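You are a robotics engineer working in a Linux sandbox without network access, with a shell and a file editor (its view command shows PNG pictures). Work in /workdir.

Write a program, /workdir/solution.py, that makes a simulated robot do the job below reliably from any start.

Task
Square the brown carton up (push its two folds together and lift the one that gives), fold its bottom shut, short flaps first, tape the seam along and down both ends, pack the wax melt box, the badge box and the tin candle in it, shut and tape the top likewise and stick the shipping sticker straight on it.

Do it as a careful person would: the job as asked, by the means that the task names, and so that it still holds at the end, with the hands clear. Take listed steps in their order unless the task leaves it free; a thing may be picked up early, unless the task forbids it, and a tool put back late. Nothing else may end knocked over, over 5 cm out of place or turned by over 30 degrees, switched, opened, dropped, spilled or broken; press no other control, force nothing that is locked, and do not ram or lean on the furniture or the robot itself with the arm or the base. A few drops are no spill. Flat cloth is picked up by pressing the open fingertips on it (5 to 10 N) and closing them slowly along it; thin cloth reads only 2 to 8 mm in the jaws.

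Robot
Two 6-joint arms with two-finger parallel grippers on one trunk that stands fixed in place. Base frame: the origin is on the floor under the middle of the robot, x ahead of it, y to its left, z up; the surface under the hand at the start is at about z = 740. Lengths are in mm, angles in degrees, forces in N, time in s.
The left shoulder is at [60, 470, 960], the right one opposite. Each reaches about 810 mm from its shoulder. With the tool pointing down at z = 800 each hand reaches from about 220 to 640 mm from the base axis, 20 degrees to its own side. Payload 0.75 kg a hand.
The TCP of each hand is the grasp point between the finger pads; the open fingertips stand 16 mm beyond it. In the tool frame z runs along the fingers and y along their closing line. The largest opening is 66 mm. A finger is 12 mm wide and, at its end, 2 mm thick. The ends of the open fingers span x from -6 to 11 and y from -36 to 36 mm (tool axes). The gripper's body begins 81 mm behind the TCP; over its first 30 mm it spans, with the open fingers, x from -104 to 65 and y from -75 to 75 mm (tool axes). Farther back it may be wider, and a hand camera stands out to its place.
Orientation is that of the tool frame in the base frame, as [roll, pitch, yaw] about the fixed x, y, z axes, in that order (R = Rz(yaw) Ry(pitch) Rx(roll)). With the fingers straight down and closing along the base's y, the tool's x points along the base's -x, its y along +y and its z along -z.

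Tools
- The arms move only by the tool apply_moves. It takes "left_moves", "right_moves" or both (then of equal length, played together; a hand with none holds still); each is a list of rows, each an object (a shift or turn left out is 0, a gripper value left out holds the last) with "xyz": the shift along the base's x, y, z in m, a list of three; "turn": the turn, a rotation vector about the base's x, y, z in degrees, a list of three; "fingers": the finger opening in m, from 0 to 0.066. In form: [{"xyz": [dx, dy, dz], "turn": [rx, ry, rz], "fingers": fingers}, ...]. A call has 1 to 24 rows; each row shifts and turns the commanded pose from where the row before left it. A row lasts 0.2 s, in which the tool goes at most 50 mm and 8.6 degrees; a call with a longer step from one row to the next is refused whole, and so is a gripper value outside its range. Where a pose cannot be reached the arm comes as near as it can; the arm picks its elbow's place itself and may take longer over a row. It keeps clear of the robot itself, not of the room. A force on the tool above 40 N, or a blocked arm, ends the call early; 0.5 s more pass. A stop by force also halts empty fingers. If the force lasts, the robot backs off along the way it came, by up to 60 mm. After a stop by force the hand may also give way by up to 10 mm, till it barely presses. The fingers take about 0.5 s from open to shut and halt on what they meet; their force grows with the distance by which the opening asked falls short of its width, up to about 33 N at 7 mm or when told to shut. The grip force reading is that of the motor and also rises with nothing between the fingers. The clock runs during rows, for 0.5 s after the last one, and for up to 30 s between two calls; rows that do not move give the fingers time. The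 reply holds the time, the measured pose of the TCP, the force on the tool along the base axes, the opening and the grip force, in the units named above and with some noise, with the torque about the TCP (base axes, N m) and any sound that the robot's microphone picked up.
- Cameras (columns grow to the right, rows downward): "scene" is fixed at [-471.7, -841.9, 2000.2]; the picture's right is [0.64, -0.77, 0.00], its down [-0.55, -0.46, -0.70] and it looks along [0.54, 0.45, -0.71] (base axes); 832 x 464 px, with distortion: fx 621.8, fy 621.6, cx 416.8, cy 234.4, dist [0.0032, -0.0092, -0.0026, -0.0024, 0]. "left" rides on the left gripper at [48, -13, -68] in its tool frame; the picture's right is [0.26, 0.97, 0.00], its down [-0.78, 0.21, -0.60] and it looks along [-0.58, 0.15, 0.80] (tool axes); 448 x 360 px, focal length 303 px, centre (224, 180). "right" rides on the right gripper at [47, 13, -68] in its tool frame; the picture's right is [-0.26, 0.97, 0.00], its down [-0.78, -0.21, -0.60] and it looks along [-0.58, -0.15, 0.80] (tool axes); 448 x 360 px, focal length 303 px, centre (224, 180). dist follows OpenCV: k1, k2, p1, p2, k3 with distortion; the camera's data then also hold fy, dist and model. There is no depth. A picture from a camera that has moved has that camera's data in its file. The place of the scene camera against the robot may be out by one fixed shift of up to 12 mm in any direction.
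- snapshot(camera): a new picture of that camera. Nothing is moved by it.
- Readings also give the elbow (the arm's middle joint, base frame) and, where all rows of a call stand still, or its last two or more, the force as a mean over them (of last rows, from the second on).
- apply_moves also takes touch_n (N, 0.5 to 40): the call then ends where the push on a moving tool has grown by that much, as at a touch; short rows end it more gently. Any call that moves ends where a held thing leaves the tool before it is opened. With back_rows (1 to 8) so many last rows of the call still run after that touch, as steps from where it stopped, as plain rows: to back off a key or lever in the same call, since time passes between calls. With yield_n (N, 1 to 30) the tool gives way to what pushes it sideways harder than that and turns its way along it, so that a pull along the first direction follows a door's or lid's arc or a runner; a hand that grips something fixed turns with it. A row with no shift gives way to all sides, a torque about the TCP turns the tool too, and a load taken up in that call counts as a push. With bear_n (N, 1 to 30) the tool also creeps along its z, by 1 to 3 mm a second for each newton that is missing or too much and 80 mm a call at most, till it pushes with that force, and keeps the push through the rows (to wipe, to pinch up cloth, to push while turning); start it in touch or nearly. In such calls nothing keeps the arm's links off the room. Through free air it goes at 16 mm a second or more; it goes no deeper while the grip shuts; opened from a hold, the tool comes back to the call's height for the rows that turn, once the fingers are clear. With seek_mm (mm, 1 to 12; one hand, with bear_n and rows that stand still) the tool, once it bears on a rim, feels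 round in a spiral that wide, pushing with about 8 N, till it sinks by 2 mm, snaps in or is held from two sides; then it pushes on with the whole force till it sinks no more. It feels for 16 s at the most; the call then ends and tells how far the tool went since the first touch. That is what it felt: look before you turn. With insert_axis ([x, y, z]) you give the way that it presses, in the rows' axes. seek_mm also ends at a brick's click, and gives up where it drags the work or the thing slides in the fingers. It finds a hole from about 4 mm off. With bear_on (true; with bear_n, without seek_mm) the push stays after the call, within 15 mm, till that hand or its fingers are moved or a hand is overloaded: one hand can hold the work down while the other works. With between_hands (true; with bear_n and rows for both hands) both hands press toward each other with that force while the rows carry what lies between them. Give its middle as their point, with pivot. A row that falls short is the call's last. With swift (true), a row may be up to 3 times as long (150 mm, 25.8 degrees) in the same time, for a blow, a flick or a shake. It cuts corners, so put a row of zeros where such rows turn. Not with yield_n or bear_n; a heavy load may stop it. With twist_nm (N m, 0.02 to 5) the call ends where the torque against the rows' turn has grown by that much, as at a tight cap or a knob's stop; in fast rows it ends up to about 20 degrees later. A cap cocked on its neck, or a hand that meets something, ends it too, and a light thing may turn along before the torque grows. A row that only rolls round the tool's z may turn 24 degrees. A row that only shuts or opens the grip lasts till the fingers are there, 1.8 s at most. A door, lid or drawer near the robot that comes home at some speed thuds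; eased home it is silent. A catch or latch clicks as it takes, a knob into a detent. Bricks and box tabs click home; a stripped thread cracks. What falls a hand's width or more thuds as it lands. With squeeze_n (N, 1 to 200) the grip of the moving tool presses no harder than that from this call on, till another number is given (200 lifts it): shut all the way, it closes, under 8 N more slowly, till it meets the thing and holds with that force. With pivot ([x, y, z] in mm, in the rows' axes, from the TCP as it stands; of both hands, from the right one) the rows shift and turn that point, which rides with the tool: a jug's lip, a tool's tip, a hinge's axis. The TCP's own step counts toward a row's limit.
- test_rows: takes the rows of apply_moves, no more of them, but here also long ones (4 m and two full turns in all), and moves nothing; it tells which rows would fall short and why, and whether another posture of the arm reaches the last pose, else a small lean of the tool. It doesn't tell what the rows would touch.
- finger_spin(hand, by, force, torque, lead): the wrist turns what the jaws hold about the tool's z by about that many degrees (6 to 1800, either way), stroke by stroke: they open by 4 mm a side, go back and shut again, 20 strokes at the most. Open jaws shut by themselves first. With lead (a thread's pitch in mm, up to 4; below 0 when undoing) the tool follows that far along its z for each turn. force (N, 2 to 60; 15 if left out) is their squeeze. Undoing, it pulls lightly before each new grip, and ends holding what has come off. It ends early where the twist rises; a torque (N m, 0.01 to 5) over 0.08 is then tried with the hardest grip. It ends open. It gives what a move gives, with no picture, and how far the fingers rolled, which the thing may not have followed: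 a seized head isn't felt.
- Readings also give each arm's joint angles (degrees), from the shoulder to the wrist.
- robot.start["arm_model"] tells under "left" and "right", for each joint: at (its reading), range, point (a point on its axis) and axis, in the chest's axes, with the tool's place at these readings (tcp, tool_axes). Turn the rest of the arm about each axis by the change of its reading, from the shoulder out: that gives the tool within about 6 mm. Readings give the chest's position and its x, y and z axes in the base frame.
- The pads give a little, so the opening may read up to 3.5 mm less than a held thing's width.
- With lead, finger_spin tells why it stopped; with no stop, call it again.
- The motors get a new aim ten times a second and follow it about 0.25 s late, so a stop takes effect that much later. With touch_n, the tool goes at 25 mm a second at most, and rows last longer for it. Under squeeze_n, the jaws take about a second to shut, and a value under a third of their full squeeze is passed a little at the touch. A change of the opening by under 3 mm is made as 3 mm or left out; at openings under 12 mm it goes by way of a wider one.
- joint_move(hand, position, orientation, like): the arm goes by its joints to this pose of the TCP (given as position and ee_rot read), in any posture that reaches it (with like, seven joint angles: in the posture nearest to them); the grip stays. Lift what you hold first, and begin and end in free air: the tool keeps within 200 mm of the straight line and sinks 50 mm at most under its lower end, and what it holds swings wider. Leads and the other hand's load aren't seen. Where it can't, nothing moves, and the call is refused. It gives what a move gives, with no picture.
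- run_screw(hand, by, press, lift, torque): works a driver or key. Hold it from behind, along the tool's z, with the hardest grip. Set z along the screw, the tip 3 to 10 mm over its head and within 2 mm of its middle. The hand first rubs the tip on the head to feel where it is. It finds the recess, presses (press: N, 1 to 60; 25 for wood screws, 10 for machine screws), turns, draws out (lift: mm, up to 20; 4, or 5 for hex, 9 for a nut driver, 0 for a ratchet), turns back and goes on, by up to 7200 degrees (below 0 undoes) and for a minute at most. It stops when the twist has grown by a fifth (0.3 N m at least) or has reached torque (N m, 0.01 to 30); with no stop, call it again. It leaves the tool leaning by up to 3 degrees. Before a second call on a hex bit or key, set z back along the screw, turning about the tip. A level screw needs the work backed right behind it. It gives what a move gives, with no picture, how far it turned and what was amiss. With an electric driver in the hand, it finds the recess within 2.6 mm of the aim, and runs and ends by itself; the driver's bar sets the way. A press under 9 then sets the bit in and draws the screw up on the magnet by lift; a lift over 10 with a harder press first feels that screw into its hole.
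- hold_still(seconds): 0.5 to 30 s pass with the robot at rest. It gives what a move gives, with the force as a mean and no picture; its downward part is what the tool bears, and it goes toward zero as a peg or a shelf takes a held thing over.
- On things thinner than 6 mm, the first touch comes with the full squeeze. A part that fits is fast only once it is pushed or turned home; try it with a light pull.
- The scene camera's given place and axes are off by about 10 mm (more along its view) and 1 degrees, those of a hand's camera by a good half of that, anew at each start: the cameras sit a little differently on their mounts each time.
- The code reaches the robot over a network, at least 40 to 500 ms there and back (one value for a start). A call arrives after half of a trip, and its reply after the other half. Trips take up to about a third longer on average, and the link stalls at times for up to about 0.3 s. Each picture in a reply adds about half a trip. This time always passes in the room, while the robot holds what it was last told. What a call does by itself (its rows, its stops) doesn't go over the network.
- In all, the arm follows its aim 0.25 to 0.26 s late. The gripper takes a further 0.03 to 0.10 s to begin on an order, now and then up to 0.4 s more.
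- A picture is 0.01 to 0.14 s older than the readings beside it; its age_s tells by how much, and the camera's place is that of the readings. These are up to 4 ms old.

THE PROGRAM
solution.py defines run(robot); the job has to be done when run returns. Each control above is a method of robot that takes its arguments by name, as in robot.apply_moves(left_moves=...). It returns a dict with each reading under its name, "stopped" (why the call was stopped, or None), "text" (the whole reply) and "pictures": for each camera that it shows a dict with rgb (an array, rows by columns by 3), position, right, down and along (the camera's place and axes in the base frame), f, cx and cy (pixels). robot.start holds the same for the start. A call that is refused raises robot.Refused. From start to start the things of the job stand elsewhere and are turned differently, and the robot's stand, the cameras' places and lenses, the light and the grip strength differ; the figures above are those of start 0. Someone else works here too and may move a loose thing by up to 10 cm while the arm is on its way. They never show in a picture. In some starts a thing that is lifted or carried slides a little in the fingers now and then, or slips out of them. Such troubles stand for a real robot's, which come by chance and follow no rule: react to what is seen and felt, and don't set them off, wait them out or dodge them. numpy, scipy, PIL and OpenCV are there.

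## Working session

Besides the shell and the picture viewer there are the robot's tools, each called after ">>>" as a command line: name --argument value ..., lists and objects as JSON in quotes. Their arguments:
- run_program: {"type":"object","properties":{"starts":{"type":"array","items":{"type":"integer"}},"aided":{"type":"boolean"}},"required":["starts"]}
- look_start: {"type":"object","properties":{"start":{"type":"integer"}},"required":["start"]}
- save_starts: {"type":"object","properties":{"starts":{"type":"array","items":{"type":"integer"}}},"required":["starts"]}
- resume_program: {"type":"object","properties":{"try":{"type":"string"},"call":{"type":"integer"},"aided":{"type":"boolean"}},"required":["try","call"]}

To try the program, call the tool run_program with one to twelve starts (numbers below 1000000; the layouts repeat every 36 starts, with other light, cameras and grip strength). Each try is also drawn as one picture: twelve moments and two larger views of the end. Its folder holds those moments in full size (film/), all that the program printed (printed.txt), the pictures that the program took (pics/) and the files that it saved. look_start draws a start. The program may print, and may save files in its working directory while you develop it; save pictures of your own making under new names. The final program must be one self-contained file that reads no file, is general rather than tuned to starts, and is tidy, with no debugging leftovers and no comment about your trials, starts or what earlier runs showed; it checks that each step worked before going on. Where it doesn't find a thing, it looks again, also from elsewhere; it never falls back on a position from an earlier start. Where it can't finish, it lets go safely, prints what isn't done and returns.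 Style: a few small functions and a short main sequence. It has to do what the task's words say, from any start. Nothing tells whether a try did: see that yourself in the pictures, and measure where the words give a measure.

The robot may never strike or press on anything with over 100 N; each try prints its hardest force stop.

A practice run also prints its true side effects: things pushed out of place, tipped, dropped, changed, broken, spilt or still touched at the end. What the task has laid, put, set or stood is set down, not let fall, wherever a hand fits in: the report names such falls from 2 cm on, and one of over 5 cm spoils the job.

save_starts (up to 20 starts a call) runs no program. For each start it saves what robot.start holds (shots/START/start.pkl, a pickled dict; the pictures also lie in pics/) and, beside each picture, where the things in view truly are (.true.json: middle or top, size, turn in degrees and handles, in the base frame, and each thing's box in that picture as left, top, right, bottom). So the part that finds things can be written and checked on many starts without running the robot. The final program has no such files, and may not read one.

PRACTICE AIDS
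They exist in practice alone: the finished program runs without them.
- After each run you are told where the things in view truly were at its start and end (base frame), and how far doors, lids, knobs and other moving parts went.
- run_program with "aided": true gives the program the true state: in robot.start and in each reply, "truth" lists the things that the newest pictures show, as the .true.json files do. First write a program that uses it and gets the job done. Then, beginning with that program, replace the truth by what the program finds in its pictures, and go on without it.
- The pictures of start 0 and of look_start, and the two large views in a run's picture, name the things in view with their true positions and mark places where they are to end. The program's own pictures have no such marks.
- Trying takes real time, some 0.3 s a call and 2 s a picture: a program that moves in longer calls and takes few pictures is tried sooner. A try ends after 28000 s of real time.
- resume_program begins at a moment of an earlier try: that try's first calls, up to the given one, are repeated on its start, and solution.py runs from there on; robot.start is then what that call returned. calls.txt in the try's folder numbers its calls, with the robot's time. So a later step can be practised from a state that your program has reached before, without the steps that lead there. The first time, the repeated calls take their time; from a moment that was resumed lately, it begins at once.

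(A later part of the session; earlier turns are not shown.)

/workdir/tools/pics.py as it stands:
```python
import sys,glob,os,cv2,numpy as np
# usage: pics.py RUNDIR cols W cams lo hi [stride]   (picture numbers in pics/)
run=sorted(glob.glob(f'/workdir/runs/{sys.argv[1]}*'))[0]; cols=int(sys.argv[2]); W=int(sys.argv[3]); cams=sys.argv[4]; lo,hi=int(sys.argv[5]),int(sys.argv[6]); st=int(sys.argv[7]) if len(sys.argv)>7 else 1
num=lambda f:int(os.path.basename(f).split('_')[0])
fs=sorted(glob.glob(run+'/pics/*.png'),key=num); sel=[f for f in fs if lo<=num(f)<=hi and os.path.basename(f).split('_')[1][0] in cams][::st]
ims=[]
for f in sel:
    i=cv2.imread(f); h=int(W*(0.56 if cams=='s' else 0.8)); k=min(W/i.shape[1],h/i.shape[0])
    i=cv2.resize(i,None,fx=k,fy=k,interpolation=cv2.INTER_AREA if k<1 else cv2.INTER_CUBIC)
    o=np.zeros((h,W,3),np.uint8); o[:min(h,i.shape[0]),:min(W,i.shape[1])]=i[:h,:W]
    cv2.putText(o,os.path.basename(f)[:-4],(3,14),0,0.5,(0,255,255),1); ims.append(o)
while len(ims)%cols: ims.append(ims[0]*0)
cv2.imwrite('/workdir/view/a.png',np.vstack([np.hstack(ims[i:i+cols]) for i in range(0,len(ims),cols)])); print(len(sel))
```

View /workdir/view/a.png

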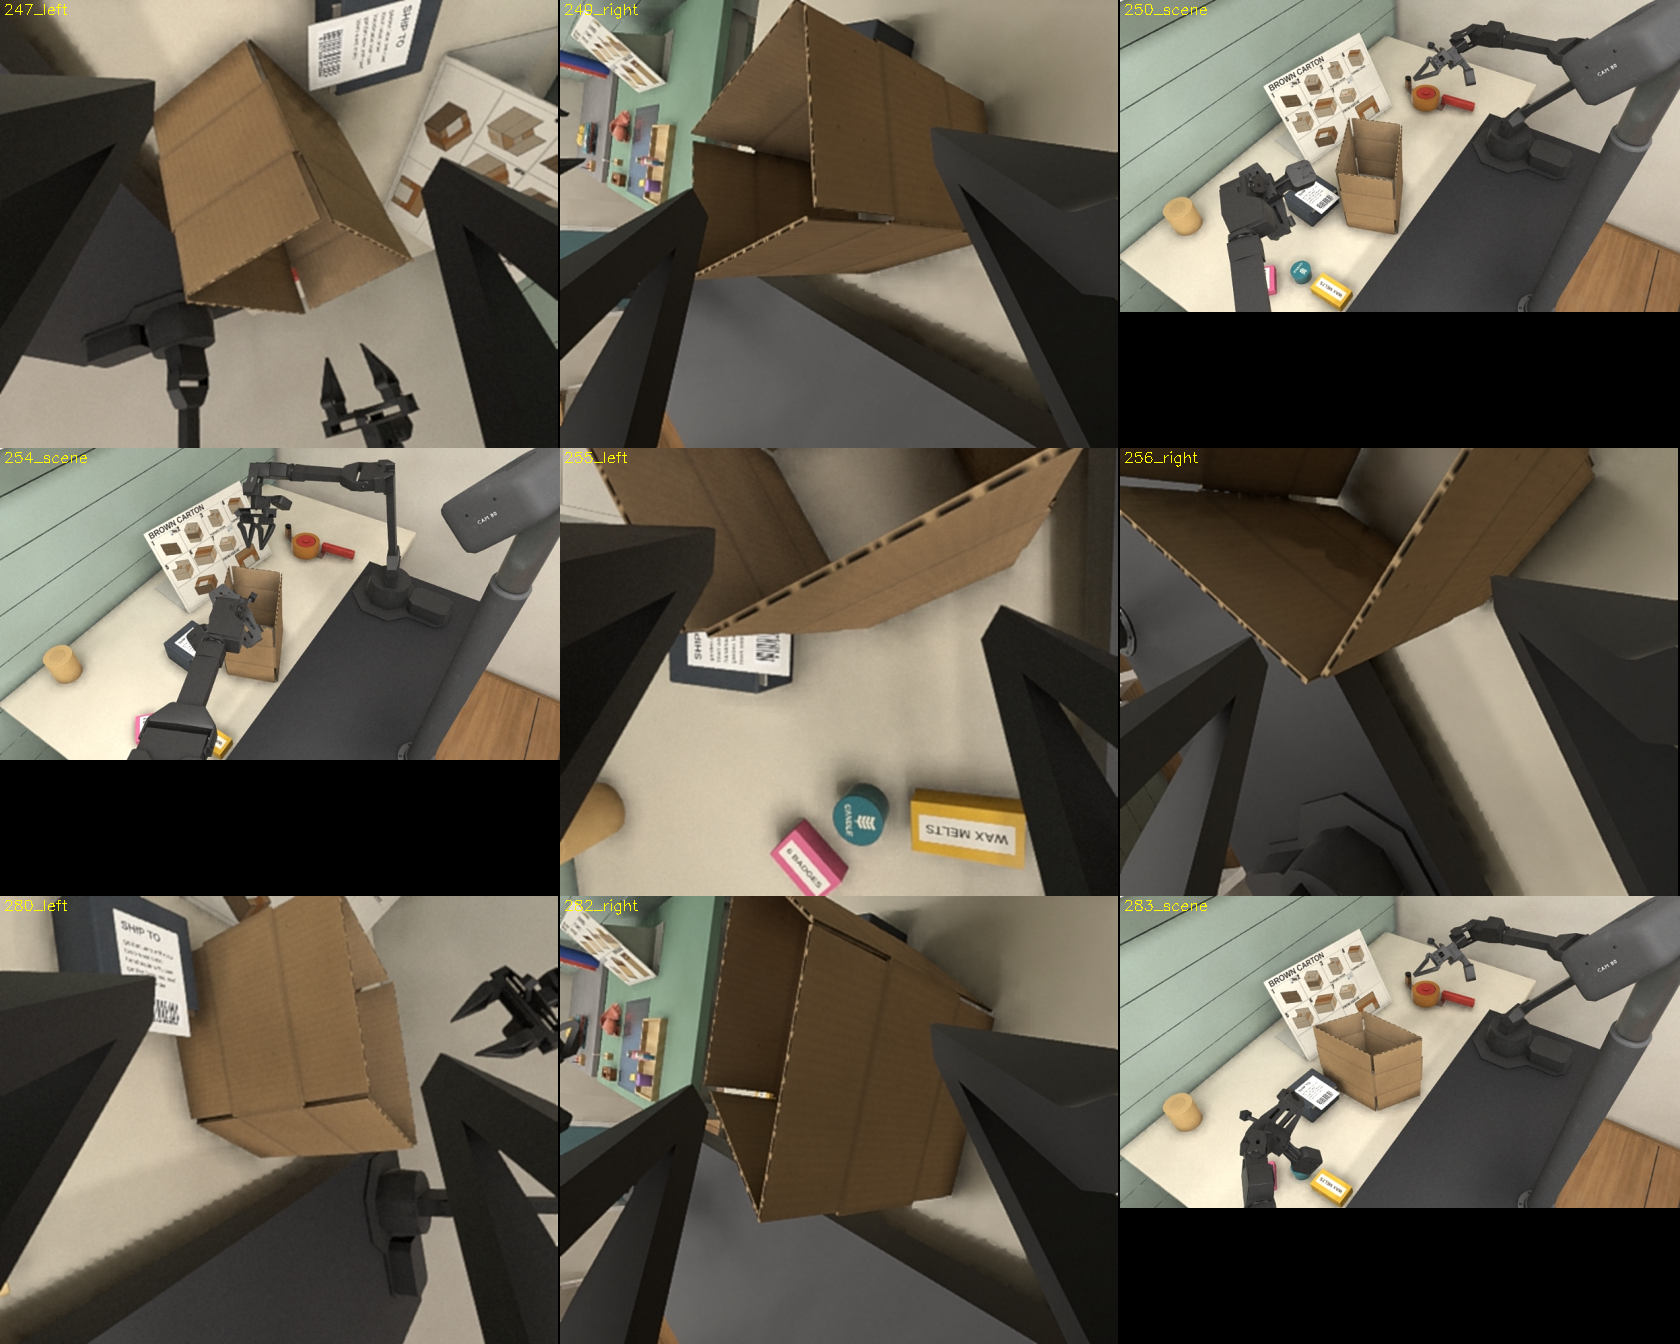

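```bash
cd /workdir && cat src/p7_carton.py
```

```text
# ---------------------------------------------------------------- erecting the carton

SETTING_TIME = 15
OVERBEND = 129
DEEPEST = {"inverted": 150, "upright": 143}
SQUARING_PLACES = [(375 - 5 * k, -280 - 11 * k, -90) for k in range(6)] + [(340, -346, -90)]
STANDING_PLACES = [(345 - 10 * k, -120 - 5 * k, -62) for k in range(4)]
PACKING_PLACES = [(315 - x, -60 - y, -62) for y in (0, 10, 20, 30) for x in (0, 12)]
SEALING_PLACES = [(370 - k, -110 - 12 * k, -1) for k in range(6)]


def push_back(job, place):
    """For a carton that has come up but sprung away: the right fingertips push it back by its upper fold."""
    rig, arm, carton, u = job.rig, job.rig.right, job.carton, job.carton.u
    distance = place[1] + 75 * (1 - cosd(carton.skew)) - carton.y
    if distance < 30:
        return True
    fold = Pose(carton.at(108 + 75 * cosd(carton.skew), 0, 150 * sind(carton.skew) - 15), frame(leaning(u, 15), -carton.w), OPEN)
    path = [fold.moved(along * u + up * UP) for along, up in ((25, 70), (25, 0), (-distance, 0), (25 - distance, 70))]
    job.approach({arm: path}, carton.put((*carton.at(-distance, 0, 0)[:2], carton.angle)))
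    rig.go(arm, *path[1:], step=15)
    rig.leave(arm)


def slide_flat(job, tilts):
    """Draws the flat carton, under two pressing fingertips, to where both hands reach its folds.

    It turns along only if both fingertips bear on it, so each try tilts the hand a little differently.
    """
    rig, arm, carton, tilt = job.rig, job.rig.right, job.see_carton(), rotation(next(tilts) * X)

    def sheared(place):
        return Carton(place[0], place[1] + 128, place[2], 135).parts()

    place = job.clear_place(SQUARING_PLACES, sheared)
    if carton.skew > 45:
        return push_back(job, place)
    if any(carton.is_at(place + turn * UP, 14, 7.5) for turn in (0, 3)):
        return True
    aside = [carton.put((max(carton.x, 410), place[1], carton.angle))] if abs(wrap(carton.angle - place[2])) > 40 else []

    def path_at(along, across):
        way = [Pose(c.at(along, across, 6), frame(-UP, -c.w) @ tilt, OPEN) for c in [carton, *aside, carton.put(place)]]
        return [way[0].moved(above), *way, way[-1].moved(above)]

    above = (80 + 150 * sind(carton.skew)) * UP
    path = arm.easiest(itertools.starmap(path_at, ((30, -20), (80, -40), (125, -40), (-75, -30))))
    job.approach({arm: path}, carton.put(place))
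    rig.go(arm, path[1].moved(10 * UP), step=20, free=carton.skew < 8)
    rig.touch_table([arm])
    level = (arm.pose.p[2] - path[1].p[2]) * UP
    rig.go(arm, *[pose.moved(level).pushing(-10 * UP) for pose in path[1:-1]], step=20, turn=5)
    rig.go(arm, path[-2].moved(level), path[-1])
    rig.leave(arm)


def seat_on_folds(job, carton):
    """Sets the shut fingertips against both folds, each at the height of its crease, and pushes them together."""
    rig, (left, right), u = job.rig, job.rig.arms, carton.u
    corner = carton.at(-105 - 75 * cosd(carton.skew), 0, 0)
    folds = {left: corner - u, right: corner + 361 * u}
    rise = {left: 1.9 * UP, right: 6.5 * UP + 150 * (slope(u, carton.skew) - slope(u, 2)) * (carton.skew > 4)}

    def path_at(arm, lean):
        beside = Pose(folds[arm] - 13 * arm.side * u, frame(leaning(-arm.side * u, lean), arm.side * carton.w), 0)
        return [beside.moved(80 * UP).opened(OPEN), beside.moved(10 * UP)]

    paths = {arm: arm.easiest([path_at(arm, lean) for lean in (28, 32, 36, 41)]) for arm in rig.arms}
    job.approach(paths, carton.squared())
    job.guesses += [carton.squared(60), carton.squared(25)]
    rig.move({arm: [path[0].opened(0)] * 2 + path[1:] for arm, path in paths.items()}, free=True)
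    heights = rig.touch_table(rig.arms)
    seats = {arm: Pose(folds[arm] + (heights[arm] - TABLE) * UP + rise[arm], arm.goal.R) for arm in rig.arms}
    trim = {arm: ZERO for arm in rig.arms}
    for _ in range(4):
        rig.move({arm: [seat.moved(-16 * arm.side * u + 8 * UP), seat.moved(-8 * arm.side * u + trim[arm]),
                        seat.moved(trim[arm]).pushing(3 * arm.side * u)] for arm, seat in seats.items()}, step=5)
        errors = {arm: seat.p[2] - arm.pose.p[2] for arm, seat in seats.items()}
        if max(map(abs, errors.values())) < .8:
            break
        trim = {arm: trim[arm] + .7 * errors[arm] * UP for arm in rig.arms}
    seats = {arm: seat._replace(p=vec(*arm.pose.p[:2], arm.goal.p[2])) for arm, seat in seats.items()}
    rig.move({arm: [seat.pushing(np.interp(carton.skew, (8, 35), (19, 8)) * arm.side * u)] for arm, seat in seats.items()})
    return seats[left], seats[right]


def seat_on_roof(job, carton):
    """A carton that is nearly square needs no backing: the right fingertips press on its roof."""
    rig, arm = job.rig, job.rig.right
    seat = Pose(carton.at(70 + 75 * cosd(carton.skew), 0, 150 * sind(carton.skew) + 2 * BOARD), frame(-UP, -carton.w), 0)
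    above = seat.moved(80 * UP)
    job.approach({arm: [above.opened(OPEN), seat]}, carton.squared())
    rig.go(arm, *[above] * 4, seat.moved(15 * UP), free=True)
    rig.go(arm, seat.pushing(-5 * UP), step=5)
    return None, seat._replace(p=arm.pose.p)


def square_up(job):
    """Lifts the fold that gives while pushing both together, and on past square, since the creases spring back.

    The left hand backs the carton as long as there is room for it. The right one turns with the wall, so as not to
    slip off the fold, and presses the carton to the table.
    """
    job.repeat(slide_flat, itertools.cycle((0, 1.3, -1.3, 2.4, -2.4)), tries=10)
    rig, (left, right), carton = job.rig, job.rig.arms, job.carton
    if carton.skew > 82:
        return True
    stop, seat = (seat_on_folds if carton.skew < 65 else seat_on_roof)(job, carton)
    u, first = carton.u, carton.skew if carton.skew > 4 else 2
    pivot, length = seat.moved(-150 * slope(u, first)), 150
    turned = pivot._replace(R=frame(leaning(u, -25), -carton.w))
    for angle in [a for a in (6, 10, 16, *range(24, 113, 8), 122, OVERBEND) if a > first]:
        if angle == 96:
            rig.go(right, right.goal.moved(-2 * UP))
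            if stop:
                back = ((0, 0), (8, 10), (20, 60), (90, 180))
                rig.go(left, *[left.goal.pushing(ZERO).moved(-along * u + up * UP) for along, up in back])
        push = (np.interp(angle, (2, 35, 95, 130), (0, 2.5, 2.5, 5)) * slope(u, angle + 90)
                - np.interp(angle, (8, 35, 65, 85, 96, 104, 112, 130), (20, 12, 10, 16, 13, 8, 6, 4)) * slope(u, angle))
        hand = pivot.towards(turned, np.interp(angle, (20, 80), (0, 1)))
        paths = {right: [hand.moved(length * slope(u, angle)).pushing(push)]}
        if stop and angle < 90:
            ducked = stop.towards(stop._replace(R=frame(leaning(-u, 41), carton.w)), np.interp(angle, (30, 70), (0, 1)))
            paths[left] = [ducked.pushing(-(push @ u) * u - np.interp(angle, (10, 24), (0, 3)) * UP)]
        rig.move(paths, step=6)
        length -= .6 * right.lag @ slope(u, angle)
        if abs(length - 150) > 12:
            raise Trouble("the fold did not give")
    rig.wait(SETTING_TIME)
    back = [turned.moved((length + off) * slope(u, angle)) for angle, off in ((125, 2), (114, 5), (104, 10), (97, 20))]
    rig.go(right, *back, back[-1].moved(50 * UP), step=8)
    rig.leave(left, right)


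def stand_on_end(job):
    """Pinches the bottom flap of the lying carton's roof and swings the carton up, to stand on its top flaps."""
    rig, arm, carton = job.rig, job.rig.left, job.see_carton()
    if carton.stance == "inverted":
        return True

    def hanging(place):
        parts = Carton(*place, stance="inverted").parts()
        return parts + [part + 45 * heading(place[2] + 90) for part in parts]

    place = job.clear_place(STANDING_PLACES + [(315, y, -62) for y in (-150, -165, -180)], hanging)
    depth = 75 * sind(carton.skew) + BOARD / 2
    fingers = frame(vec(sind(50), 0, -cosd(50)), -X)

    def swing(part, lift):
        x, y, angle = carton[:3] + part * (vec(*place) - carton[:3])
        tilt = 90 * part
        body = on_table(x, y, angle, 126 * sind(tilt) + (depth + BOARD / 2) * cosd(tilt) + lift)
        pinch = vec(75 * cosd(carton.skew) - 28, depth + 6 * min(1, 5 * part), 102)
        return body.carry(Pose(ZERO, rotation((90 - tilt) * X))).carry(Pose(pinch, rotation(-max(7, 25 - tilt) * X) @ fingers))

    way = [swing(part, 20 * min(1, 3 * part)) for part in np.linspace(0, 1, 10)] + [swing(1, -1)]
    before = way[0].moved(-55 * way[0].R[:, 2]).opened(60)
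    job.approach({arm: [before.moved(70 * UP), before, *way]}, Carton(*place, stance="inverted"))
    rig.go(arm, before, free=True)
    rig.go(arm, way[0].opened(40), step=15)
    rig.take_hold(arm, BOARD)
    rig.go(arm, *way[1:-1], step=20, turn=6)
    rig.go(arm, way[-1], step=5)
    rig.grip(arm, 28)
    rig.go(arm, way[-1].moved(60 * UP), step=20)
    rig.leave(arm)


# ---------------------------------------------------------------- the flaps

def on_flap(carton, out, angle, radius, distance):
    """A point that far from the hinge and off the outer face of the upper flap on one side, bent in by the angle."""
    long = abs(out @ carton.w) > .5
    hinge = carton.pose.p + (HALF_WIDTH * out + LONG_HINGE * UP if long else HALF_LENGTH * out + SHORT_HINGE * UP)
    return hinge + radius * slope(out, angle + 90) + distance * slope(out, angle)


def drag(job, places):
    """Takes the carton by a long flap and draws it to the first of the places that is clear."""
    rig, carton = job.rig, job.see_carton()
    place = job.clear_place(places, lambda place: carton.put(place).parts())
    if carton.is_at(place, 12, 4):
        return True
    stops = [carton.put(carton[:3] + part * (vec(*place) - carton[:3])) for part in np.linspace(0, 1, 5)]
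    for k in (1, 2, 3):
        shifts = [(*stops[k].at(0, -aside, 0)[:2], stops[k].angle) for aside in (0, 10, 20, 30)]
        stops[k] = carton.put(job.clear_place(shifts, lambda place: carton.put(place).parts()))

    def way_with(arm, flap, tilt, side):
        fold = carton.left if flap > 0 else carton.right
        way = [Pose(on_flap(c, flap * c.w, fold, 52, 0) + 1.5 * tilt * c.u,
                    frame(-slope(flap * c.w, fold + 90) * cosd(tilt) - c.u * sind(tilt), side * c.u)) for c in stops]
        return arm, [way[0].moved(-60 * way[0].R[:, 2]).opened(30 if fold > 30 else 50), *way,
                     way[-1].moved(-50 * way[-1].R[:, 2])]

    ways = (way_with(arm, flap, tilt, side) for arm in rig.arms[::-1] for flap in (-1, 1)
            for tilt in (0, 20, 35) for side in (-1, 1))
    arm, path = choose(ways, lambda way: way[0].best_posture(way[1])[0] + 8 * (way[0] is rig.right), 12)
    job.approach({arm: path}, carton.put(place))
    rig.go(arm, path[1], step=20, free=True)
    rig.take_hold(arm, BOARD)
    rig.go(arm, *[pose.moved(3 * UP) for pose in path[1:-1]], path[-2], step=15, turn=5)
    rig.grip(arm, 40)
    rig.go(arm, path[-1], step=20)
    rig.leave(arm)


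def bend(job, sides, first, last, stance, rolls, outcome):
    """Bends two opposite flaps at once, each with shut fingertips, and holds them till the creases have set.

    stance(angle) gives the fingertips' distance from the hinge and the hand's lean.
    """
    rig, carton, way = job.rig, job.carton, np.sign(last - first)
    angles = np.linspace(first, last, int(abs(last - first) / 11) + 2)
    back = np.linspace(last, first + .3 * (last - first), 6)

    def path_with(out, roll, lower):
        def tip(angle, distance):
            radius, lean = stance(angle)
            axes = frame(leaning(out, lean + lower), -out) @ rotation(roll * UP)
            return Pose(on_flap(carton, out, angle, radius, way * distance), axes, 0)

        above = tip(first, 26).moved(70 * slope(out, min(first, 0) + 90)).opened(OPEN)
        return [above, tip(first, 26), *[tip(angle, 5) for angle in angles],
                *[tip(angle, 8) for angle in back], tip(back[-1], 8).moved(80 * UP)]

    paths = {arm: arm.easiest(path_with(out, roll, lower) for lower in (0, 5, 10) for roll in rolls)
             for arm, out in sides.items()}
    job.approach(paths, outcome)
    rig.move({arm: [path[0].opened(0)] * 3 + path[1:2] for arm, path in paths.items()}, step=25, free=True)
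    if max(norm(arm.lag) for arm in sides) > 9:
        raise Trouble("a hand has landed on the carton")
    extra = {arm: 0 for arm in sides}
    for k in [*range(len(angles)), len(angles) - 1]:
        inward = {arm: -way * slope(out, angles[k]) for arm, out in sides.items()}
        push = min(7, abs(angles[k] - first) / 2)
        rig.move({arm: [paths[arm][2 + k].pushing((push + extra[arm]) * inward[arm])] for arm in sides}, step=8)
        lags = {arm: arm.lag @ inward[arm] for arm in sides}
        extra = {arm: np.clip(extra[arm] + .3 * lags[arm], -4, 7) for arm in sides}
        if max(lags.values()) > 14:
            raise Trouble("a flap is jammed")
    rig.wait(SETTING_TIME)
    rig.move({arm: path[2 + len(angles):] for arm, path in paths.items()}, step=10)
    rig.leave(*sides)


def fold_short_flaps(job):
    """They go well past level, to spring back to about level; the hands are rolled to fit between the long flaps."""
    carton = job.see_carton()
    bend(job, {job.rig.left: -carton.u, job.rig.right: carton.u}, 0, DEEPEST[carton.stance],
         lambda angle: (np.interp(angle, (40, 80), (55, 42)), np.interp(angle, (70, 140), (35, 6))), (50, -50),
         carton._replace(near=88, far=88))
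    return True


def fold_long_flaps(job):
    carton = job.see_carton()
    bend(job, {arm: arm.side * carton.w for arm in job.rig.arms}, min(carton.left, carton.right), 88,
         lambda angle: (58, max(35, 14 - angle)), (0, 25, -25), carton._replace(left=52, right=52))


def shut_flaps(job, places):
    """Folds the short flaps at one of the places, then the long ones where they can be taped."""
    carton = job.see_carton()
    if min(carton.left, carton.right) > 44:
        return True
    if max(carton.left, carton.right) < 30:
        job.repeat(drag, places)
        job.repeat(fold_short_flaps)
    job.repeat(drag, SEALING_PLACES)
    fold_long_flaps(job)
```

```bash
cd /workdir && python3 tools/pics.py 103_start1019 4 400 l 500 570; cat src/p9_main.py; ls -d runs/103* 2>/dev/null | head -20; ls
```

```text
9


# ---------------------------------------------------------------- the job

def clear_the_bench(job):
    job.repeat(slide_gun, GUN_PARKING)
    for good in sorted(job.goods, key=lambda good: norm(good.pose.p - job.rig.left.shoulder)):
        job.repeat(park, good)


def pack_all(job):
    for good in job.goods:
        job.repeat(pack, good)


STEPS = {"finding the things": lambda job: job.repeat(find_everything, tries=1),
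         "clearing the bench": clear_the_bench,
         "squaring the carton up": lambda job: job.repeat(square_up),
         "standing it bottom up": lambda job: job.repeat(stand_on_end),
         "folding the bottom shut": lambda job: job.repeat(shut_flaps, STANDING_PLACES),
         "taping the bottom": lambda job: job.repeat(tape, tries=9),
         "turning the carton over": lambda job: job.repeat(turn_over),
         "opening the top out": lambda job: job.repeat(open_out),
         "packing the goods": pack_all,
         "folding the top shut": lambda job: job.repeat(shut_flaps, PACKING_PLACES),
         "taping the top": lambda job: job.repeat(tape, tries=9),
         "sticking the sticker on": lambda job: job.repeat(label),
         "putting the tape gun back": lambda job: job.repeat(slide_gun, job.gun_place, tries=9)}


def run(robot):
    job, names = Job(robot), list(STEPS)
    for k, name in enumerate(names):
        try:
            STEPS[name](job)
        except Trouble as trouble:
            print(f"Stopped, as {trouble}. Not done: {', '.join(names[k:])}.")
            return
    print("The carton is packed, taped and labelled.")
runs/103_start1012
runs/103_start1013
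runs/103_start1014
runs/103_start1015
runs/103_start1016
runs/103_start1017
runs/103_start1018
runs/103_start1019
runs/103_start1020
runs/103_start1021
runs/103_start1022
runs/103_start1023
pics
runs
shots
solution.py
solution_098.py
solution_103.py
src
src_090
src_092
src_094
src_096
src_097
src_098
src_098pre
src_103
start0
tools
view
```

View /workdir/view/a.png

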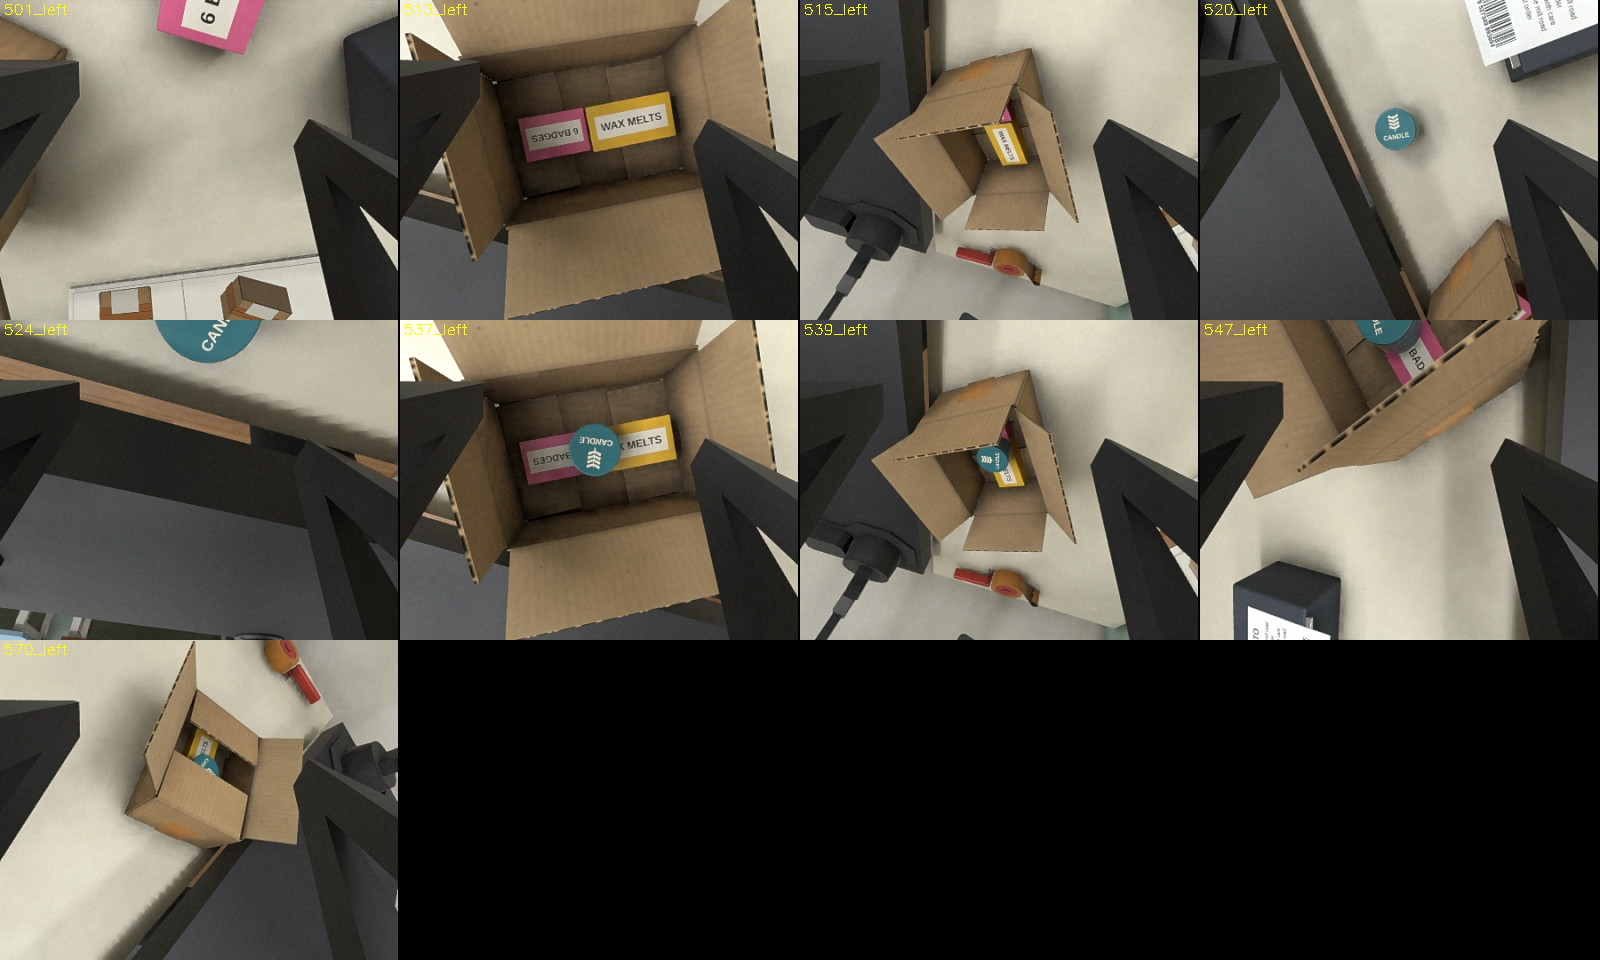

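```bash
cd /workdir && cat src/p5_job.py
```

```text
# ---------------------------------------------------------------- looking

def look(rig, arm, eye, target, rolls=range(0, 360, 20)):
    """Aims the arm's camera from eye at target, with the nearest of the rolls; gives its picture, if it can."""
    level = frame(target - eye, np.cross(target - eye, UP))
    cameras = [Pose(eye, level @ rotation(roll * UP) @ rotation(-6 * X)) for roll in rolls]
    poses = [camera.carry(arm.mount.inverse()) for camera in cameras]
    options = [q for pose in poses for q in arm.postures(pose) if arm.follow([pose], q)[0] > 8]
    if not options:
        return []
    rig.jump(arm, min(options, key=lambda q: abs(q - arm.q).max()))
    return [rig.view(arm)]


def look_over_table(rig, x=340):
    views = []
    for arm, y in zip(rig.arms[:1] * 2 + rig.arms[1:] * 2, (30, 280, -220, -520)):
        views += look(rig, arm, vec(x, y, 1130), vec(420, y, TABLE))
    return views + [rig.view()]


def find_leaflet(rig):
    views = [rig.view()]
    for aside, aim in ((420, -150), (250, -150), (300, 50), (300, -350)):
        for arm in rig.arms:
            views += look(rig, arm, vec(300, aside * arm.side - 100, 1150), vec(700, aim, 850), [0])
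        with suppress(Trouble):
            spots = calibrate(rig, views)
            if len(spots) > 10:
                return views, np.median(spots, axis=0)
    raise Trouble("there is no print in view to calibrate the cameras on")


def survey(rig):
    """Calibrates the arms and cameras on the leaflet's print; gives pictures of the whole table."""
    views, leaflet = find_leaflet(rig)
    for arm in rig.arms:
        for back, aside, height, roll in ((380, 60, 1100, 0), (400, 130, 1200, 90), (330, 200, 1060, 180),
                                          (380, 100, 1030, 270), (300, 260, 1130, 45), (420, 220, 1090, -70)):
            eye = vec(max(leaflet[0] - back, 280), np.clip(leaflet[1], -200, 0) + aside * arm.side, height)
            views += look(rig, arm, eye, leaflet, [roll - 20, roll, roll + 20])
        views += look(rig, arm, arm.home + 100 * UP, vec(400, -100, TABLE))
    table = look_over_table(rig)
    calibrate(rig, views + table)
    for arm in (None, *rig.arms):
        own = [view for view in views + table if view.arm is arm]
        rig.table_tones[arm] = table_tone(own)
        if arm:
            arm.finger_mask = np.float32(cv2.blur(np.min([layer(view, "dark") for view in own], axis=0), (7, 7)) > .15)
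    table += [view for view in views if view.arm and view.camera.R[2, 2] < -.6]
    rig.table_front, rig.table_left = table_edges(table)
    return table


class Job:
    """The robot and what it knows of the things on the table."""

    def __init__(self, robot):
        self.rig = Rig(robot)
        self.goods = (Thing("wax melt box", ("yellow",), (100, 52, 32)),
                      Thing("badge box", ("pink", "rose"), (75, 50, 28)),
                      Thing("tin candle", ("teal",), (54, 54, 36), 45, [drum(15 * UP, 27, 6)]))
        self.gun = Thing("tape gun", ("red",), (306, 125, 58), 360, [GUN_HUB, GUN_HANDLE], sure=.48, also=("pink",),
                         fallen=[WRONG_FACE, *ON_EDGE])
        sticker = block(vec(-26, 0, 37.5), (114, 76, .2))
        self.feeder = Thing("sticker", WHITE, (118, 120, 75), 180, [sticker], [sticker, block(ZERO, (118, 120, 75))], .55)
        self.packed, self.carton, self.guesses, self.views, self.gun_place = [], None, [], [], None

    def obstacles(self, but=None):
        """What a hand must keep clear of when it takes a thing."""
        things = [thing for thing in (self.feeder, *self.goods) if thing is not but and thing not in self.packed]
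        solids = [solid for thing in things for solid in placed(thing.pose, thing.solids)]
        return cKDTree(cloud(solids + self.carton.parts()))

    def room(self, slabs):
        """How far the slabs keep from the label feeder and the tape gun."""
        solids = [solid for thing in (self.feeder, self.gun) for solid in placed(thing.pose, thing.solids)]
        return gap(cKDTree(cloud(solids)), slabs)

    def clear_place(self, places, sweep):
        """The first of the places where there is room for what sweep(place) takes up."""
        return choose(places, lambda place: self.room(sweep(place)), 14)

    def look_at(self, thing):
        """Looks from above and, since glare may hide its colour there, from aside."""
        rig, place = self.rig, thing.pose.p
        arm = rig.left if place[1] > -100 else rig.right
        x, y, _ = place + (arm.home - place) * min(1, 130 / norm((arm.home - place)[:2]))
        eyes = vec(min(x, 430), y, 1110), vec(370, place[1] + np.copysign(250, y - place[1]), 1110)
        return any(thing.locate(look(rig, arm, eye, place) + [rig.view()]) for eye in eyes)

    def find(self, thing):
        """Looks for a thing where it was last seen, then all over the table, and once more if it has moved."""
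        before = thing.pose
        tries = (thing.locate(look_over_table(self.rig, x)) for x in (340, 270, 400))
        if not (before and self.look_at(thing) or any(tries)):
            raise Trouble(f"the {thing.name} is nowhere to be seen")
        if not before or norm(thing.pose.p - before.p) > 40:
            self.look_at(thing)

    def expect(self, *outcomes):
        """Tells what the carton will be like if the coming moves work."""
        self.guesses = [*outcomes, self.carton]

    def see_carton(self):
        """The carton as it is now; it is looked at again if the hands have been at it."""
        rig = self.rig
        for eye_x in (340, 260, 420) if self.guesses else ():
            target = self.guesses[0].pose.p
            self.views = [view for arm in rig.arms for view in look(rig, arm, vec(eye_x, arm.home[1] + 40 * arm.side, 1130), target)]
            self.views.append(rig.view())
            carton, quality = fit_carton(self.views, self.guesses)
            if quality < .6:
                x, y, _ = spot(self.views, ("card",), carton.pose.p[2] - TABLE, 150)
                shifted = [guess.put((x, y, guess.angle + turn)) for guess in self.guesses for turn in (0, -40, 40, 90)]
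                carton, quality = fit_carton(self.views, shifted)
            if quality >= .6:
                self.carton, self.guesses = carton, []
                break
        if self.guesses:
            raise Trouble("the carton is not in a state that is recognised")
        return self.carton

    def check_carton(self, views):
        self.expect()
        carton, quality = place_carton(views, self.carton)
        if quality < .35 or not carton.is_at(self.carton[:3], 14, 7):
            raise Trouble("the carton has been moved")

    def approach(self, paths, outcome):
        """Takes the hands to the start of their paths and makes sure that the carton has stayed meanwhile."""
        self.expect()
        self.rig.enter(paths)
        self.check_carton([self.rig.view(arm) for arm in (None, *paths)])
        self.expect(outcome)

    def repeat(self, step, *args, tries=4):
        """Runs a step, which looks first and tells if all is as it should be already, until it does tell so."""
        trouble = "repeated tries did not work"
        for _ in range(tries + 1):
            try:
                if step(self, *args):
                    return
            except (Trouble, ValueError, cv2.error, self.rig.robot.Refused) as error:
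                trouble = error
                self.rig.back_off(*self.rig.arms)
        raise Trouble(trouble)


def find_everything(job):
    views = survey(job.rig)
    for thing in (*job.goods, job.gun, job.feeder):
        if not thing.locate(views):
            job.find(thing)
    job.gun_place = job.gun.pose
    for x in (270, 400, None):
        job.carton, quality = find_flat_carton(views)
        if quality > .6:
            return True
        views = x and look_over_table(job.rig, x)
    raise Trouble("the carton is nowhere to be seen")
```

```bash
cd /workdir && cat src/p4_things.py
```

```text
# ---------------------------------------------------------------- finding things

COLOURS = {  # log(red / green) and log(green / blue), against those of the table
    "table": (0, 0), "white": (-.05, -.12), "wall": (-.2, -.08), "card": (.17, .23), "tape": (.38, .6),
    "red": (.95, .06), "yellow": (.18, .85), "pink": (.55, -.3), "rose": (.25, -.2), "teal": (-.55, -.14)}
WHITE, CARD = ("white", "wall"), ("card", "tape")
TABLE_GRID = np.stack(np.meshgrid(np.arange(170., 700, 4), np.arange(-850., 460, 4), [TABLE], indexing="ij"), -1)[:, :, 0]


def tones(view):
    """For each pixel its two colour ratios and its brightness."""
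    r, g, b = np.moveaxis(np.log(cv2.GaussianBlur(view.rgb.astype("f4"), (0, 0), .6) + 4), -1, 0)
    return np.dstack([r - g, g - b, np.maximum(np.maximum(r, g), b)])


def sample(image, pixels, outside=0):
    return map_coordinates(image, [pixels[..., 1], pixels[..., 0]], order=1, cval=outside)


def table_tone(views):
    seen = np.vstack([np.stack([sample(layer, view.project(TABLE_GRID[::4, ::4])).ravel()
                                for layer in np.moveaxis(tones(view), -1, 0)], -1) for view in views])
    seen = seen[(seen[:, 2] > 0) & (abs(seen[:, 0] - .04) < .12) & (abs(seen[:, 1] - .11) < .12)]
    return np.median(seen[seen[:, 2] > np.percentile(seen[:, 2], 90) - .25], axis=0)


@lru_cache(maxsize=12)
def paint(view):
    """How far each pixel belongs to each colour, and how reddish, light and dark (as the robot and the feeder) it is."""
    tone = np.float32(tones(view) - view.rig.table_tones[view.arm])
    far = np.stack([norm(tone[..., :2] - np.float32(colour), axis=-1) for colour in COLOURS.values()])
    share = np.exp((far.min(0) - far) / .06)
    layers = dict(zip(COLOURS, share / share.sum(0)))
    grey = layers["table"] + layers["white"] + layers["wall"]
    dark = np.clip((-.5 - .7 * (1 - grey) - tone[..., 2]) / .35, 0, 1)
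    glaring = (tone[..., 2] > 0) & (tone[..., 0] < .2)
    layers["yellow"] = np.maximum(layers["yellow"], glaring * np.clip((tone[..., 1] - tone[..., 0] - .08) / .1, 0, 1))
    layers.update(dark=dark, light=tone[..., 2], redness=tone[..., 0])
    return {name: np.int16(1000 * values) for name, values in layers.items()}


def layer(view, *names):
    return sum(np.float32(paint(view)[name]) for name in names) / 1000


def masks(view, colours):
    """Where the colours show, with the print on them filled in, and where the robot or the floor spoils the view."""
    dark = layer(view, "dark")
    hidden = np.float32(cv2.blur(dark, (3, 3)) > .45)
    if "dark" in colours:
        return dark, 0 * hidden
    shown = layer(view, *colours) * (1 - dark)
    if "table" in colours:
        return shown, hidden
    if "card" in colours:  # the floor may be as brown: an edge against it is of use, but is not missed
        return shown, np.maximum(hidden, .2 * view.short_of(view.rig.table_front))
    if "white" in colours:
        shown = np.clip((shown - .25) / .35, 0, 1)
        return np.maximum(shown, binary_fill_holes(shown > .5)), view.arm.finger_mask if view.arm else hidden
    return np.maximum(shown, binary_fill_holes(shown > .5) & (dark + layer(view, "card") * (1 - dark) < .5)), hidden


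def outline(view, parts):
    """Marks along the parts' outer contour (as blends of two corners, with normals), and the area inside it."""
    height, width = view.rgb.shape[:2]
    inside, marks, first = np.zeros((height, width), np.uint8), [], 0
    for part in parts:
        corners = view.project(part)
        hull = cv2.convexHull(corners.astype("f4"), returnPoints=False)[:, 0]
        cv2.fillConvexPoly(inside, np.int32(np.clip(corners[hull], -3000, 3000) * 16), 1, shift=4)
        for a, b in zip(hull, np.roll(hull, -1)):
            edge = corners[b] - corners[a]
            count = int(min(norm(edge) / 5 + .7, 60))
            marks += [(first + a, first + b, (k + .5) / count, *unit([edge[1], -edge[0]])) for k in range(count)]
        first += len(part)
    marks = np.reshape(marks, (-1, 5))
    beyond = mark_pixels(view, parts, marks) + 2.5 * marks[:, 3:]
    return marks[sample(inside, beyond, 1) == 0], inside


def mark_pixels(view, parts, marks):
    corners, blend = np.vstack(parts), marks[:, 2:3]
    return view.project(corners[marks[:, 0].astype(int)] * (1 - blend) + corners[marks[:, 1].astype(int)] * blend)


def find_edges(view, parts, shown, hidden, reach):
    """Searches across the contour for the colour's edge: the marks that found it, where, and how many could."""
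    marks, inside = outline(view, parts)
    start, normals = mark_pixels(view, parts, marks), marks[:, 3:]
    reach = max(2, round(reach * view.focal[0] / norm(parts[0].mean(0) - view.camera.p)))
    steps = np.arange(-reach - 2, reach + 2.1, .5)
    line = start[:, None] + steps[:, None] * normals[:, None]
    value, blocked = sample(shown, line), sample(hidden, line, 1) > .3
    blocked = blocked[:, :-8] | blocked[:, 4:-4] | blocked[:, 8:]
    drop = (value[:, :-8] - value[:, 8:] + value[:, 2:-6] - value[:, 6:-2]) * ~blocked
    best = np.argmax(drop * (1 - .3 * abs(steps[4:-4]) / reach), axis=1)
    near = drop ** 2 * (drop > 0) * (abs(np.arange(drop.shape[1]) - best[:, None]) <= 3)
    edge = start + normals * (near @ steps[4:-4] / (near.sum(1) + 1e-9))[:, None]
    found = drop[np.arange(len(drop)), best] > .8
    could = ~blocked[:, 2 * reach] & (found | (sample(hidden, start) < .1))
    area = (inside > 0) & (hidden < .3)
    return marks[found], edge[found], (could.sum(), found.sum(), area.sum(), shown[area].sum())


def fit(shape, guess, doubt, views, colours, reaches=(20, 12, 7, 4, 2.5)):
    """The numbers that lay shape(numbers) on the colours' outline in all views, and how well it lies (0 to 1)."""
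    layers = [masks(view, colours) for view in views]
    guess, doubt, errors = vec(*guess), vec(*doubt), np.zeros(len(guess))

    def misses(errors):
        parts = shape(guess + errors * doubt)
        off = np.concatenate([((mark_pixels(view, parts, marks) - edges) * marks[:, 3:]).sum(1)
                              for view, (marks, edges, _) in zip(views, found)])
        scale = max(.7, reach / 5)
        return np.r_[np.sign(off) * scale * np.sqrt(np.log1p((off / scale) ** 2)), errors]

    for reach in reaches:
        parts = shape(guess + errors * doubt)
        found = [find_edges(view, parts, *pair, reach) for view, pair in zip(views, layers)]
        errors = least_squares(misses, errors, max_nfev=8).x
    could, did, area, filled = np.sum([counts for _, _, counts in found], axis=0)
    return guess + errors * doubt, did / (could + 10) * np.sqrt(filled / (area + 1))


def best_fit(shape, guesses, doubt, views, colours):
    rough = [fit(shape, guess, doubt, views, colours, (30, 20, 12, 5)) for guess in guesses]
    return fit(shape, max(rough, key=lambda result: result[1])[0], doubt, views, colours, (7, 4, 2.5))


def votes(views, colours, height):
    """For each place of the grid, at that height, the share of the views that show the colours there."""
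    total, counts = 0, .5
    for view in views:
        shown, hidden = masks(view, colours)
        pixels = view.project(TABLE_GRID + height * UP)
        open_view = sample(hidden, pixels, 1) < .1
        total, counts = total + open_view * sample(shown, pixels), counts + open_view
    return np.float32(total / counts)


def spot(views, colours, height, size):
    """The place over the table where most views show the colours; a sticker must also have dark around it."""
    def score(colours):
        return cv2.GaussianBlur(votes(views, colours, height) ** 2, (0, 0), size / 12, borderType=cv2.BORDER_CONSTANT)

    total = score(colours) * (score(("dark",)) if "white" in colours else 1)
    return TABLE_GRID[np.unravel_index(np.argmax(total), total.shape)]


def table_edges(views):
    """The x of the table's front edge and the y of its left one, as far as the grid goes."""
    seen, x, y = votes(views, ("table",), 0) > .4, TABLE_GRID[:, 0, 0], TABLE_GRID[0, :, 1]
    return x[np.argmax(seen[:, y > -100].mean(1) > .25)], y[::-1][np.argmax(seen[x > 300].mean(0)[::-1] > .25)]


class Stance(NamedTuple):
    """A way for a thing to rest on the table, with the parts of it that then show the colours."""
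    rest: Pose
    parts: list
    colours: tuple


class Thing:
    """A rigid thing on the table. The first of its stances is the proper one; it may fall into the others."""

    def __init__(self, name, colours, size, period=180, shown=None, solids=None, sure=.35, also=(), fallen=()):
        self.name, self.size, self.period, self.sure = name, vec(*size), period, sure
        self.own_colours, self.colours = colours, colours + also
        self.solids = solids or [block(ZERO, size)]
        self.stances = [Stance(Pose(size[2] / 2 * UP, np.eye(3)), shown or self.solids, self.colours), *fallen]
        self.pose = None

    @property
    def stance(self):
        return max(self.stances, key=lambda stance: stance.rest.R[2] @ self.pose.R[2])

    def lying(self, x, y, angle):
        return on_table(x, y, angle, self.size[2] / 2)

    def locate(self, views, stances=None):
        """Fits the thing where it was last seen and, if that is doubtful, anywhere; tells whether it was found."""
        stances = stances or self.stances

        def fit_from(guesses, stance):
            numbers, quality = best_fit(lambda n: placed(on_table(*n).carry(stance.rest), stance.parts), guesses,
                                        (30, 30, 30), views, stance.colours)
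            return on_table(*numbers).carry(stance.rest), quality

        def fits():
            if self.pose:
                yield fit_from([(*self.pose.p[:2], bearing(self.pose.R[:, 0]))], self.stance)
            for stance in stances:
                mark = placed(stance.rest, stance.parts)[0]
                centre = spot(views, self.own_colours, mark[:, 2].max() - 5, self.size[1])
                angles = np.arange(self.period // 30) * 30 - self.period / 2
                yield fit_from([(*(centre - rotation(a * UP) @ mark.mean(0))[:2], a) for a in angles], stance)

        pose, quality = choose(fits(), lambda result: result[1], .75 if len(stances) > 1 else max(.6, self.sure + .1))
        if quality > self.sure:
            self.pose = pose
        return quality > self.sure


BOARD = 3.5
HALF_LENGTH, HALF_WIDTH = 106.75, 76.75  # from the carton's middle to its flaps' hinges
LONG_HINGE, SHORT_HINGE, FLAP = 51, 47, 75


class Carton(NamedTuple):
    """The carton's state. Its flap angles are those of the upper end, counted inwards from upright."""
    x: float
    y: float
    angle: float
    skew: float = 90
    right: float = 0
    far: float = 0
    left: float = 0
    near: float = 0
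    stance: str = "lying"  # then "inverted", then "upright"

    @property
    def u(self):
        """Along the seam, towards the 'far' short flap."""
        return heading(self.angle)

    @property
    def w(self):
        """Across the seam, towards the 'left' long flap."""
        return heading(self.angle + 90)

    @property
    def pose(self):
        lying = self.stance == "lying"
        height = {"lying": 75 * sind(self.skew) + BOARD, "inverted": LONG_HINGE + FLAP,
                  "upright": LONG_HINGE + BOARD / 2}[self.stance]
        return Pose(vec(self.x, self.y, TABLE + height), rotation(self.angle * UP) @ rotation(90 * lying * X))

    def at(self, along, across, height):
        """A point given from the middle of the shut top, or of the table under the lying carton."""
        level = TABLE if self.stance == "lying" else self.pose.p[2] + LONG_HINGE + BOARD / 2
        return vec(self.x, self.y, level + height) + along * self.u + across * self.w

    def parts(self):
        slant = 75 * heading(self.skew)
        corners = [-105 * X - slant, 105 * X - slant, 105 * X + slant, -105 * X + slant]
        parts = []
        for k, upper in enumerate((self.right, self.far, self.left, self.near)):
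            a, side = corners[k], corners[(k + 1) % 4] - corners[k]
            along, hinge = unit(side), (LONG_HINGE, SHORT_HINGE)[k % 2]
            out = np.cross(along, UP)
            parts.append(slab(a - hinge * UP, side, 2 * hinge * UP, BOARD * out))
            for end, fold in ((UP, upper), (-UP, 90 * (self.stance == "upright"))):
                face = out * cosd(fold) + end * sind(fold)
                root = a + 3 * along + hinge * end + BOARD / 2 * (out - face)
                parts.append(slab(root, side - 6 * along, FLAP * (end * cosd(fold) - out * sind(fold)), BOARD * face))
        return placed(self.pose, parts)

    def put(self, place):
        return self._replace(x=place[0], y=place[1], angle=place[2])

    def squared(self, skew=88):
        """The lying carton with its floor where it is and another skew."""
        x, y, _ = self.at(75 * (cosd(skew) - cosd(self.skew)), 0, 0)
        return self._replace(x=x, y=y, skew=skew)

    def is_at(self, place, distance=10, turn=5):
        return np.hypot(self.x - place[0], self.y - place[1]) < distance and abs(wrap(self.angle - place[2])) < turn


def fit_carton(views, guesses):
    """The state that lies best on the pictures, starting from each guess, and how well it lies."""
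    def refine(carton, reaches):
        free = [carton.stance != "lying" and fold < (80, 60)[k % 2] for k, fold in enumerate(carton[4:8])]
        doubt = (25, 25, 15, 2 if carton.skew < 8 else 15, *np.where(free, 20, .01))
        numbers, quality = fit(lambda n: Carton(*n, carton.stance).parts(), carton[:8], doubt, views,
                               CARD, reaches)
        return Carton(*numbers, carton.stance), quality

    fits = [refine(refine(guess, (30, 20, 12))[0], (7, 4, 2.5)) for guess in guesses]
    return max(fits, key=lambda result: result[1] + .04 * (result is fits[0]))


def place_carton(views, carton):
    """The same for a carton that can only have been shifted, a little or far."""
    place, quality = max((fit(lambda n: carton.put(n).parts(), carton[:3], (25, 25, 15), views, CARD, reaches)
                          for reaches in ((7, 4, 2.5), (30, 20, 12, 7, 4, 2.5))), key=lambda result: result[1])
    return carton.put(place), quality


def find_flat_carton(views):
    """Its outline gives its place; the slots between the upper layer's flaps tell which fold is which."""
    x, y, _ = spot(views, ("card",), 5, 250)
    carton, quality = fit_carton(views, [Carton(x, y, angle, 2) for angle in range(-180, 0, 30)])

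    def slot_light(candidate):
        across = np.r_[-115:-55:6, 60:120:6]
        lines = np.array([[candidate.at(along, b, 9) for b in across] for along in range(-36, -23)])
        lights = np.array([sample(layer(view, "light"), view.project(lines)).mean(1) for view in views])
        return (lights.min(1) - np.median(lights, axis=1)).sum()

    return min(carton, carton._replace(angle=wrap(carton.angle + 180)), key=slot_light), quality
```

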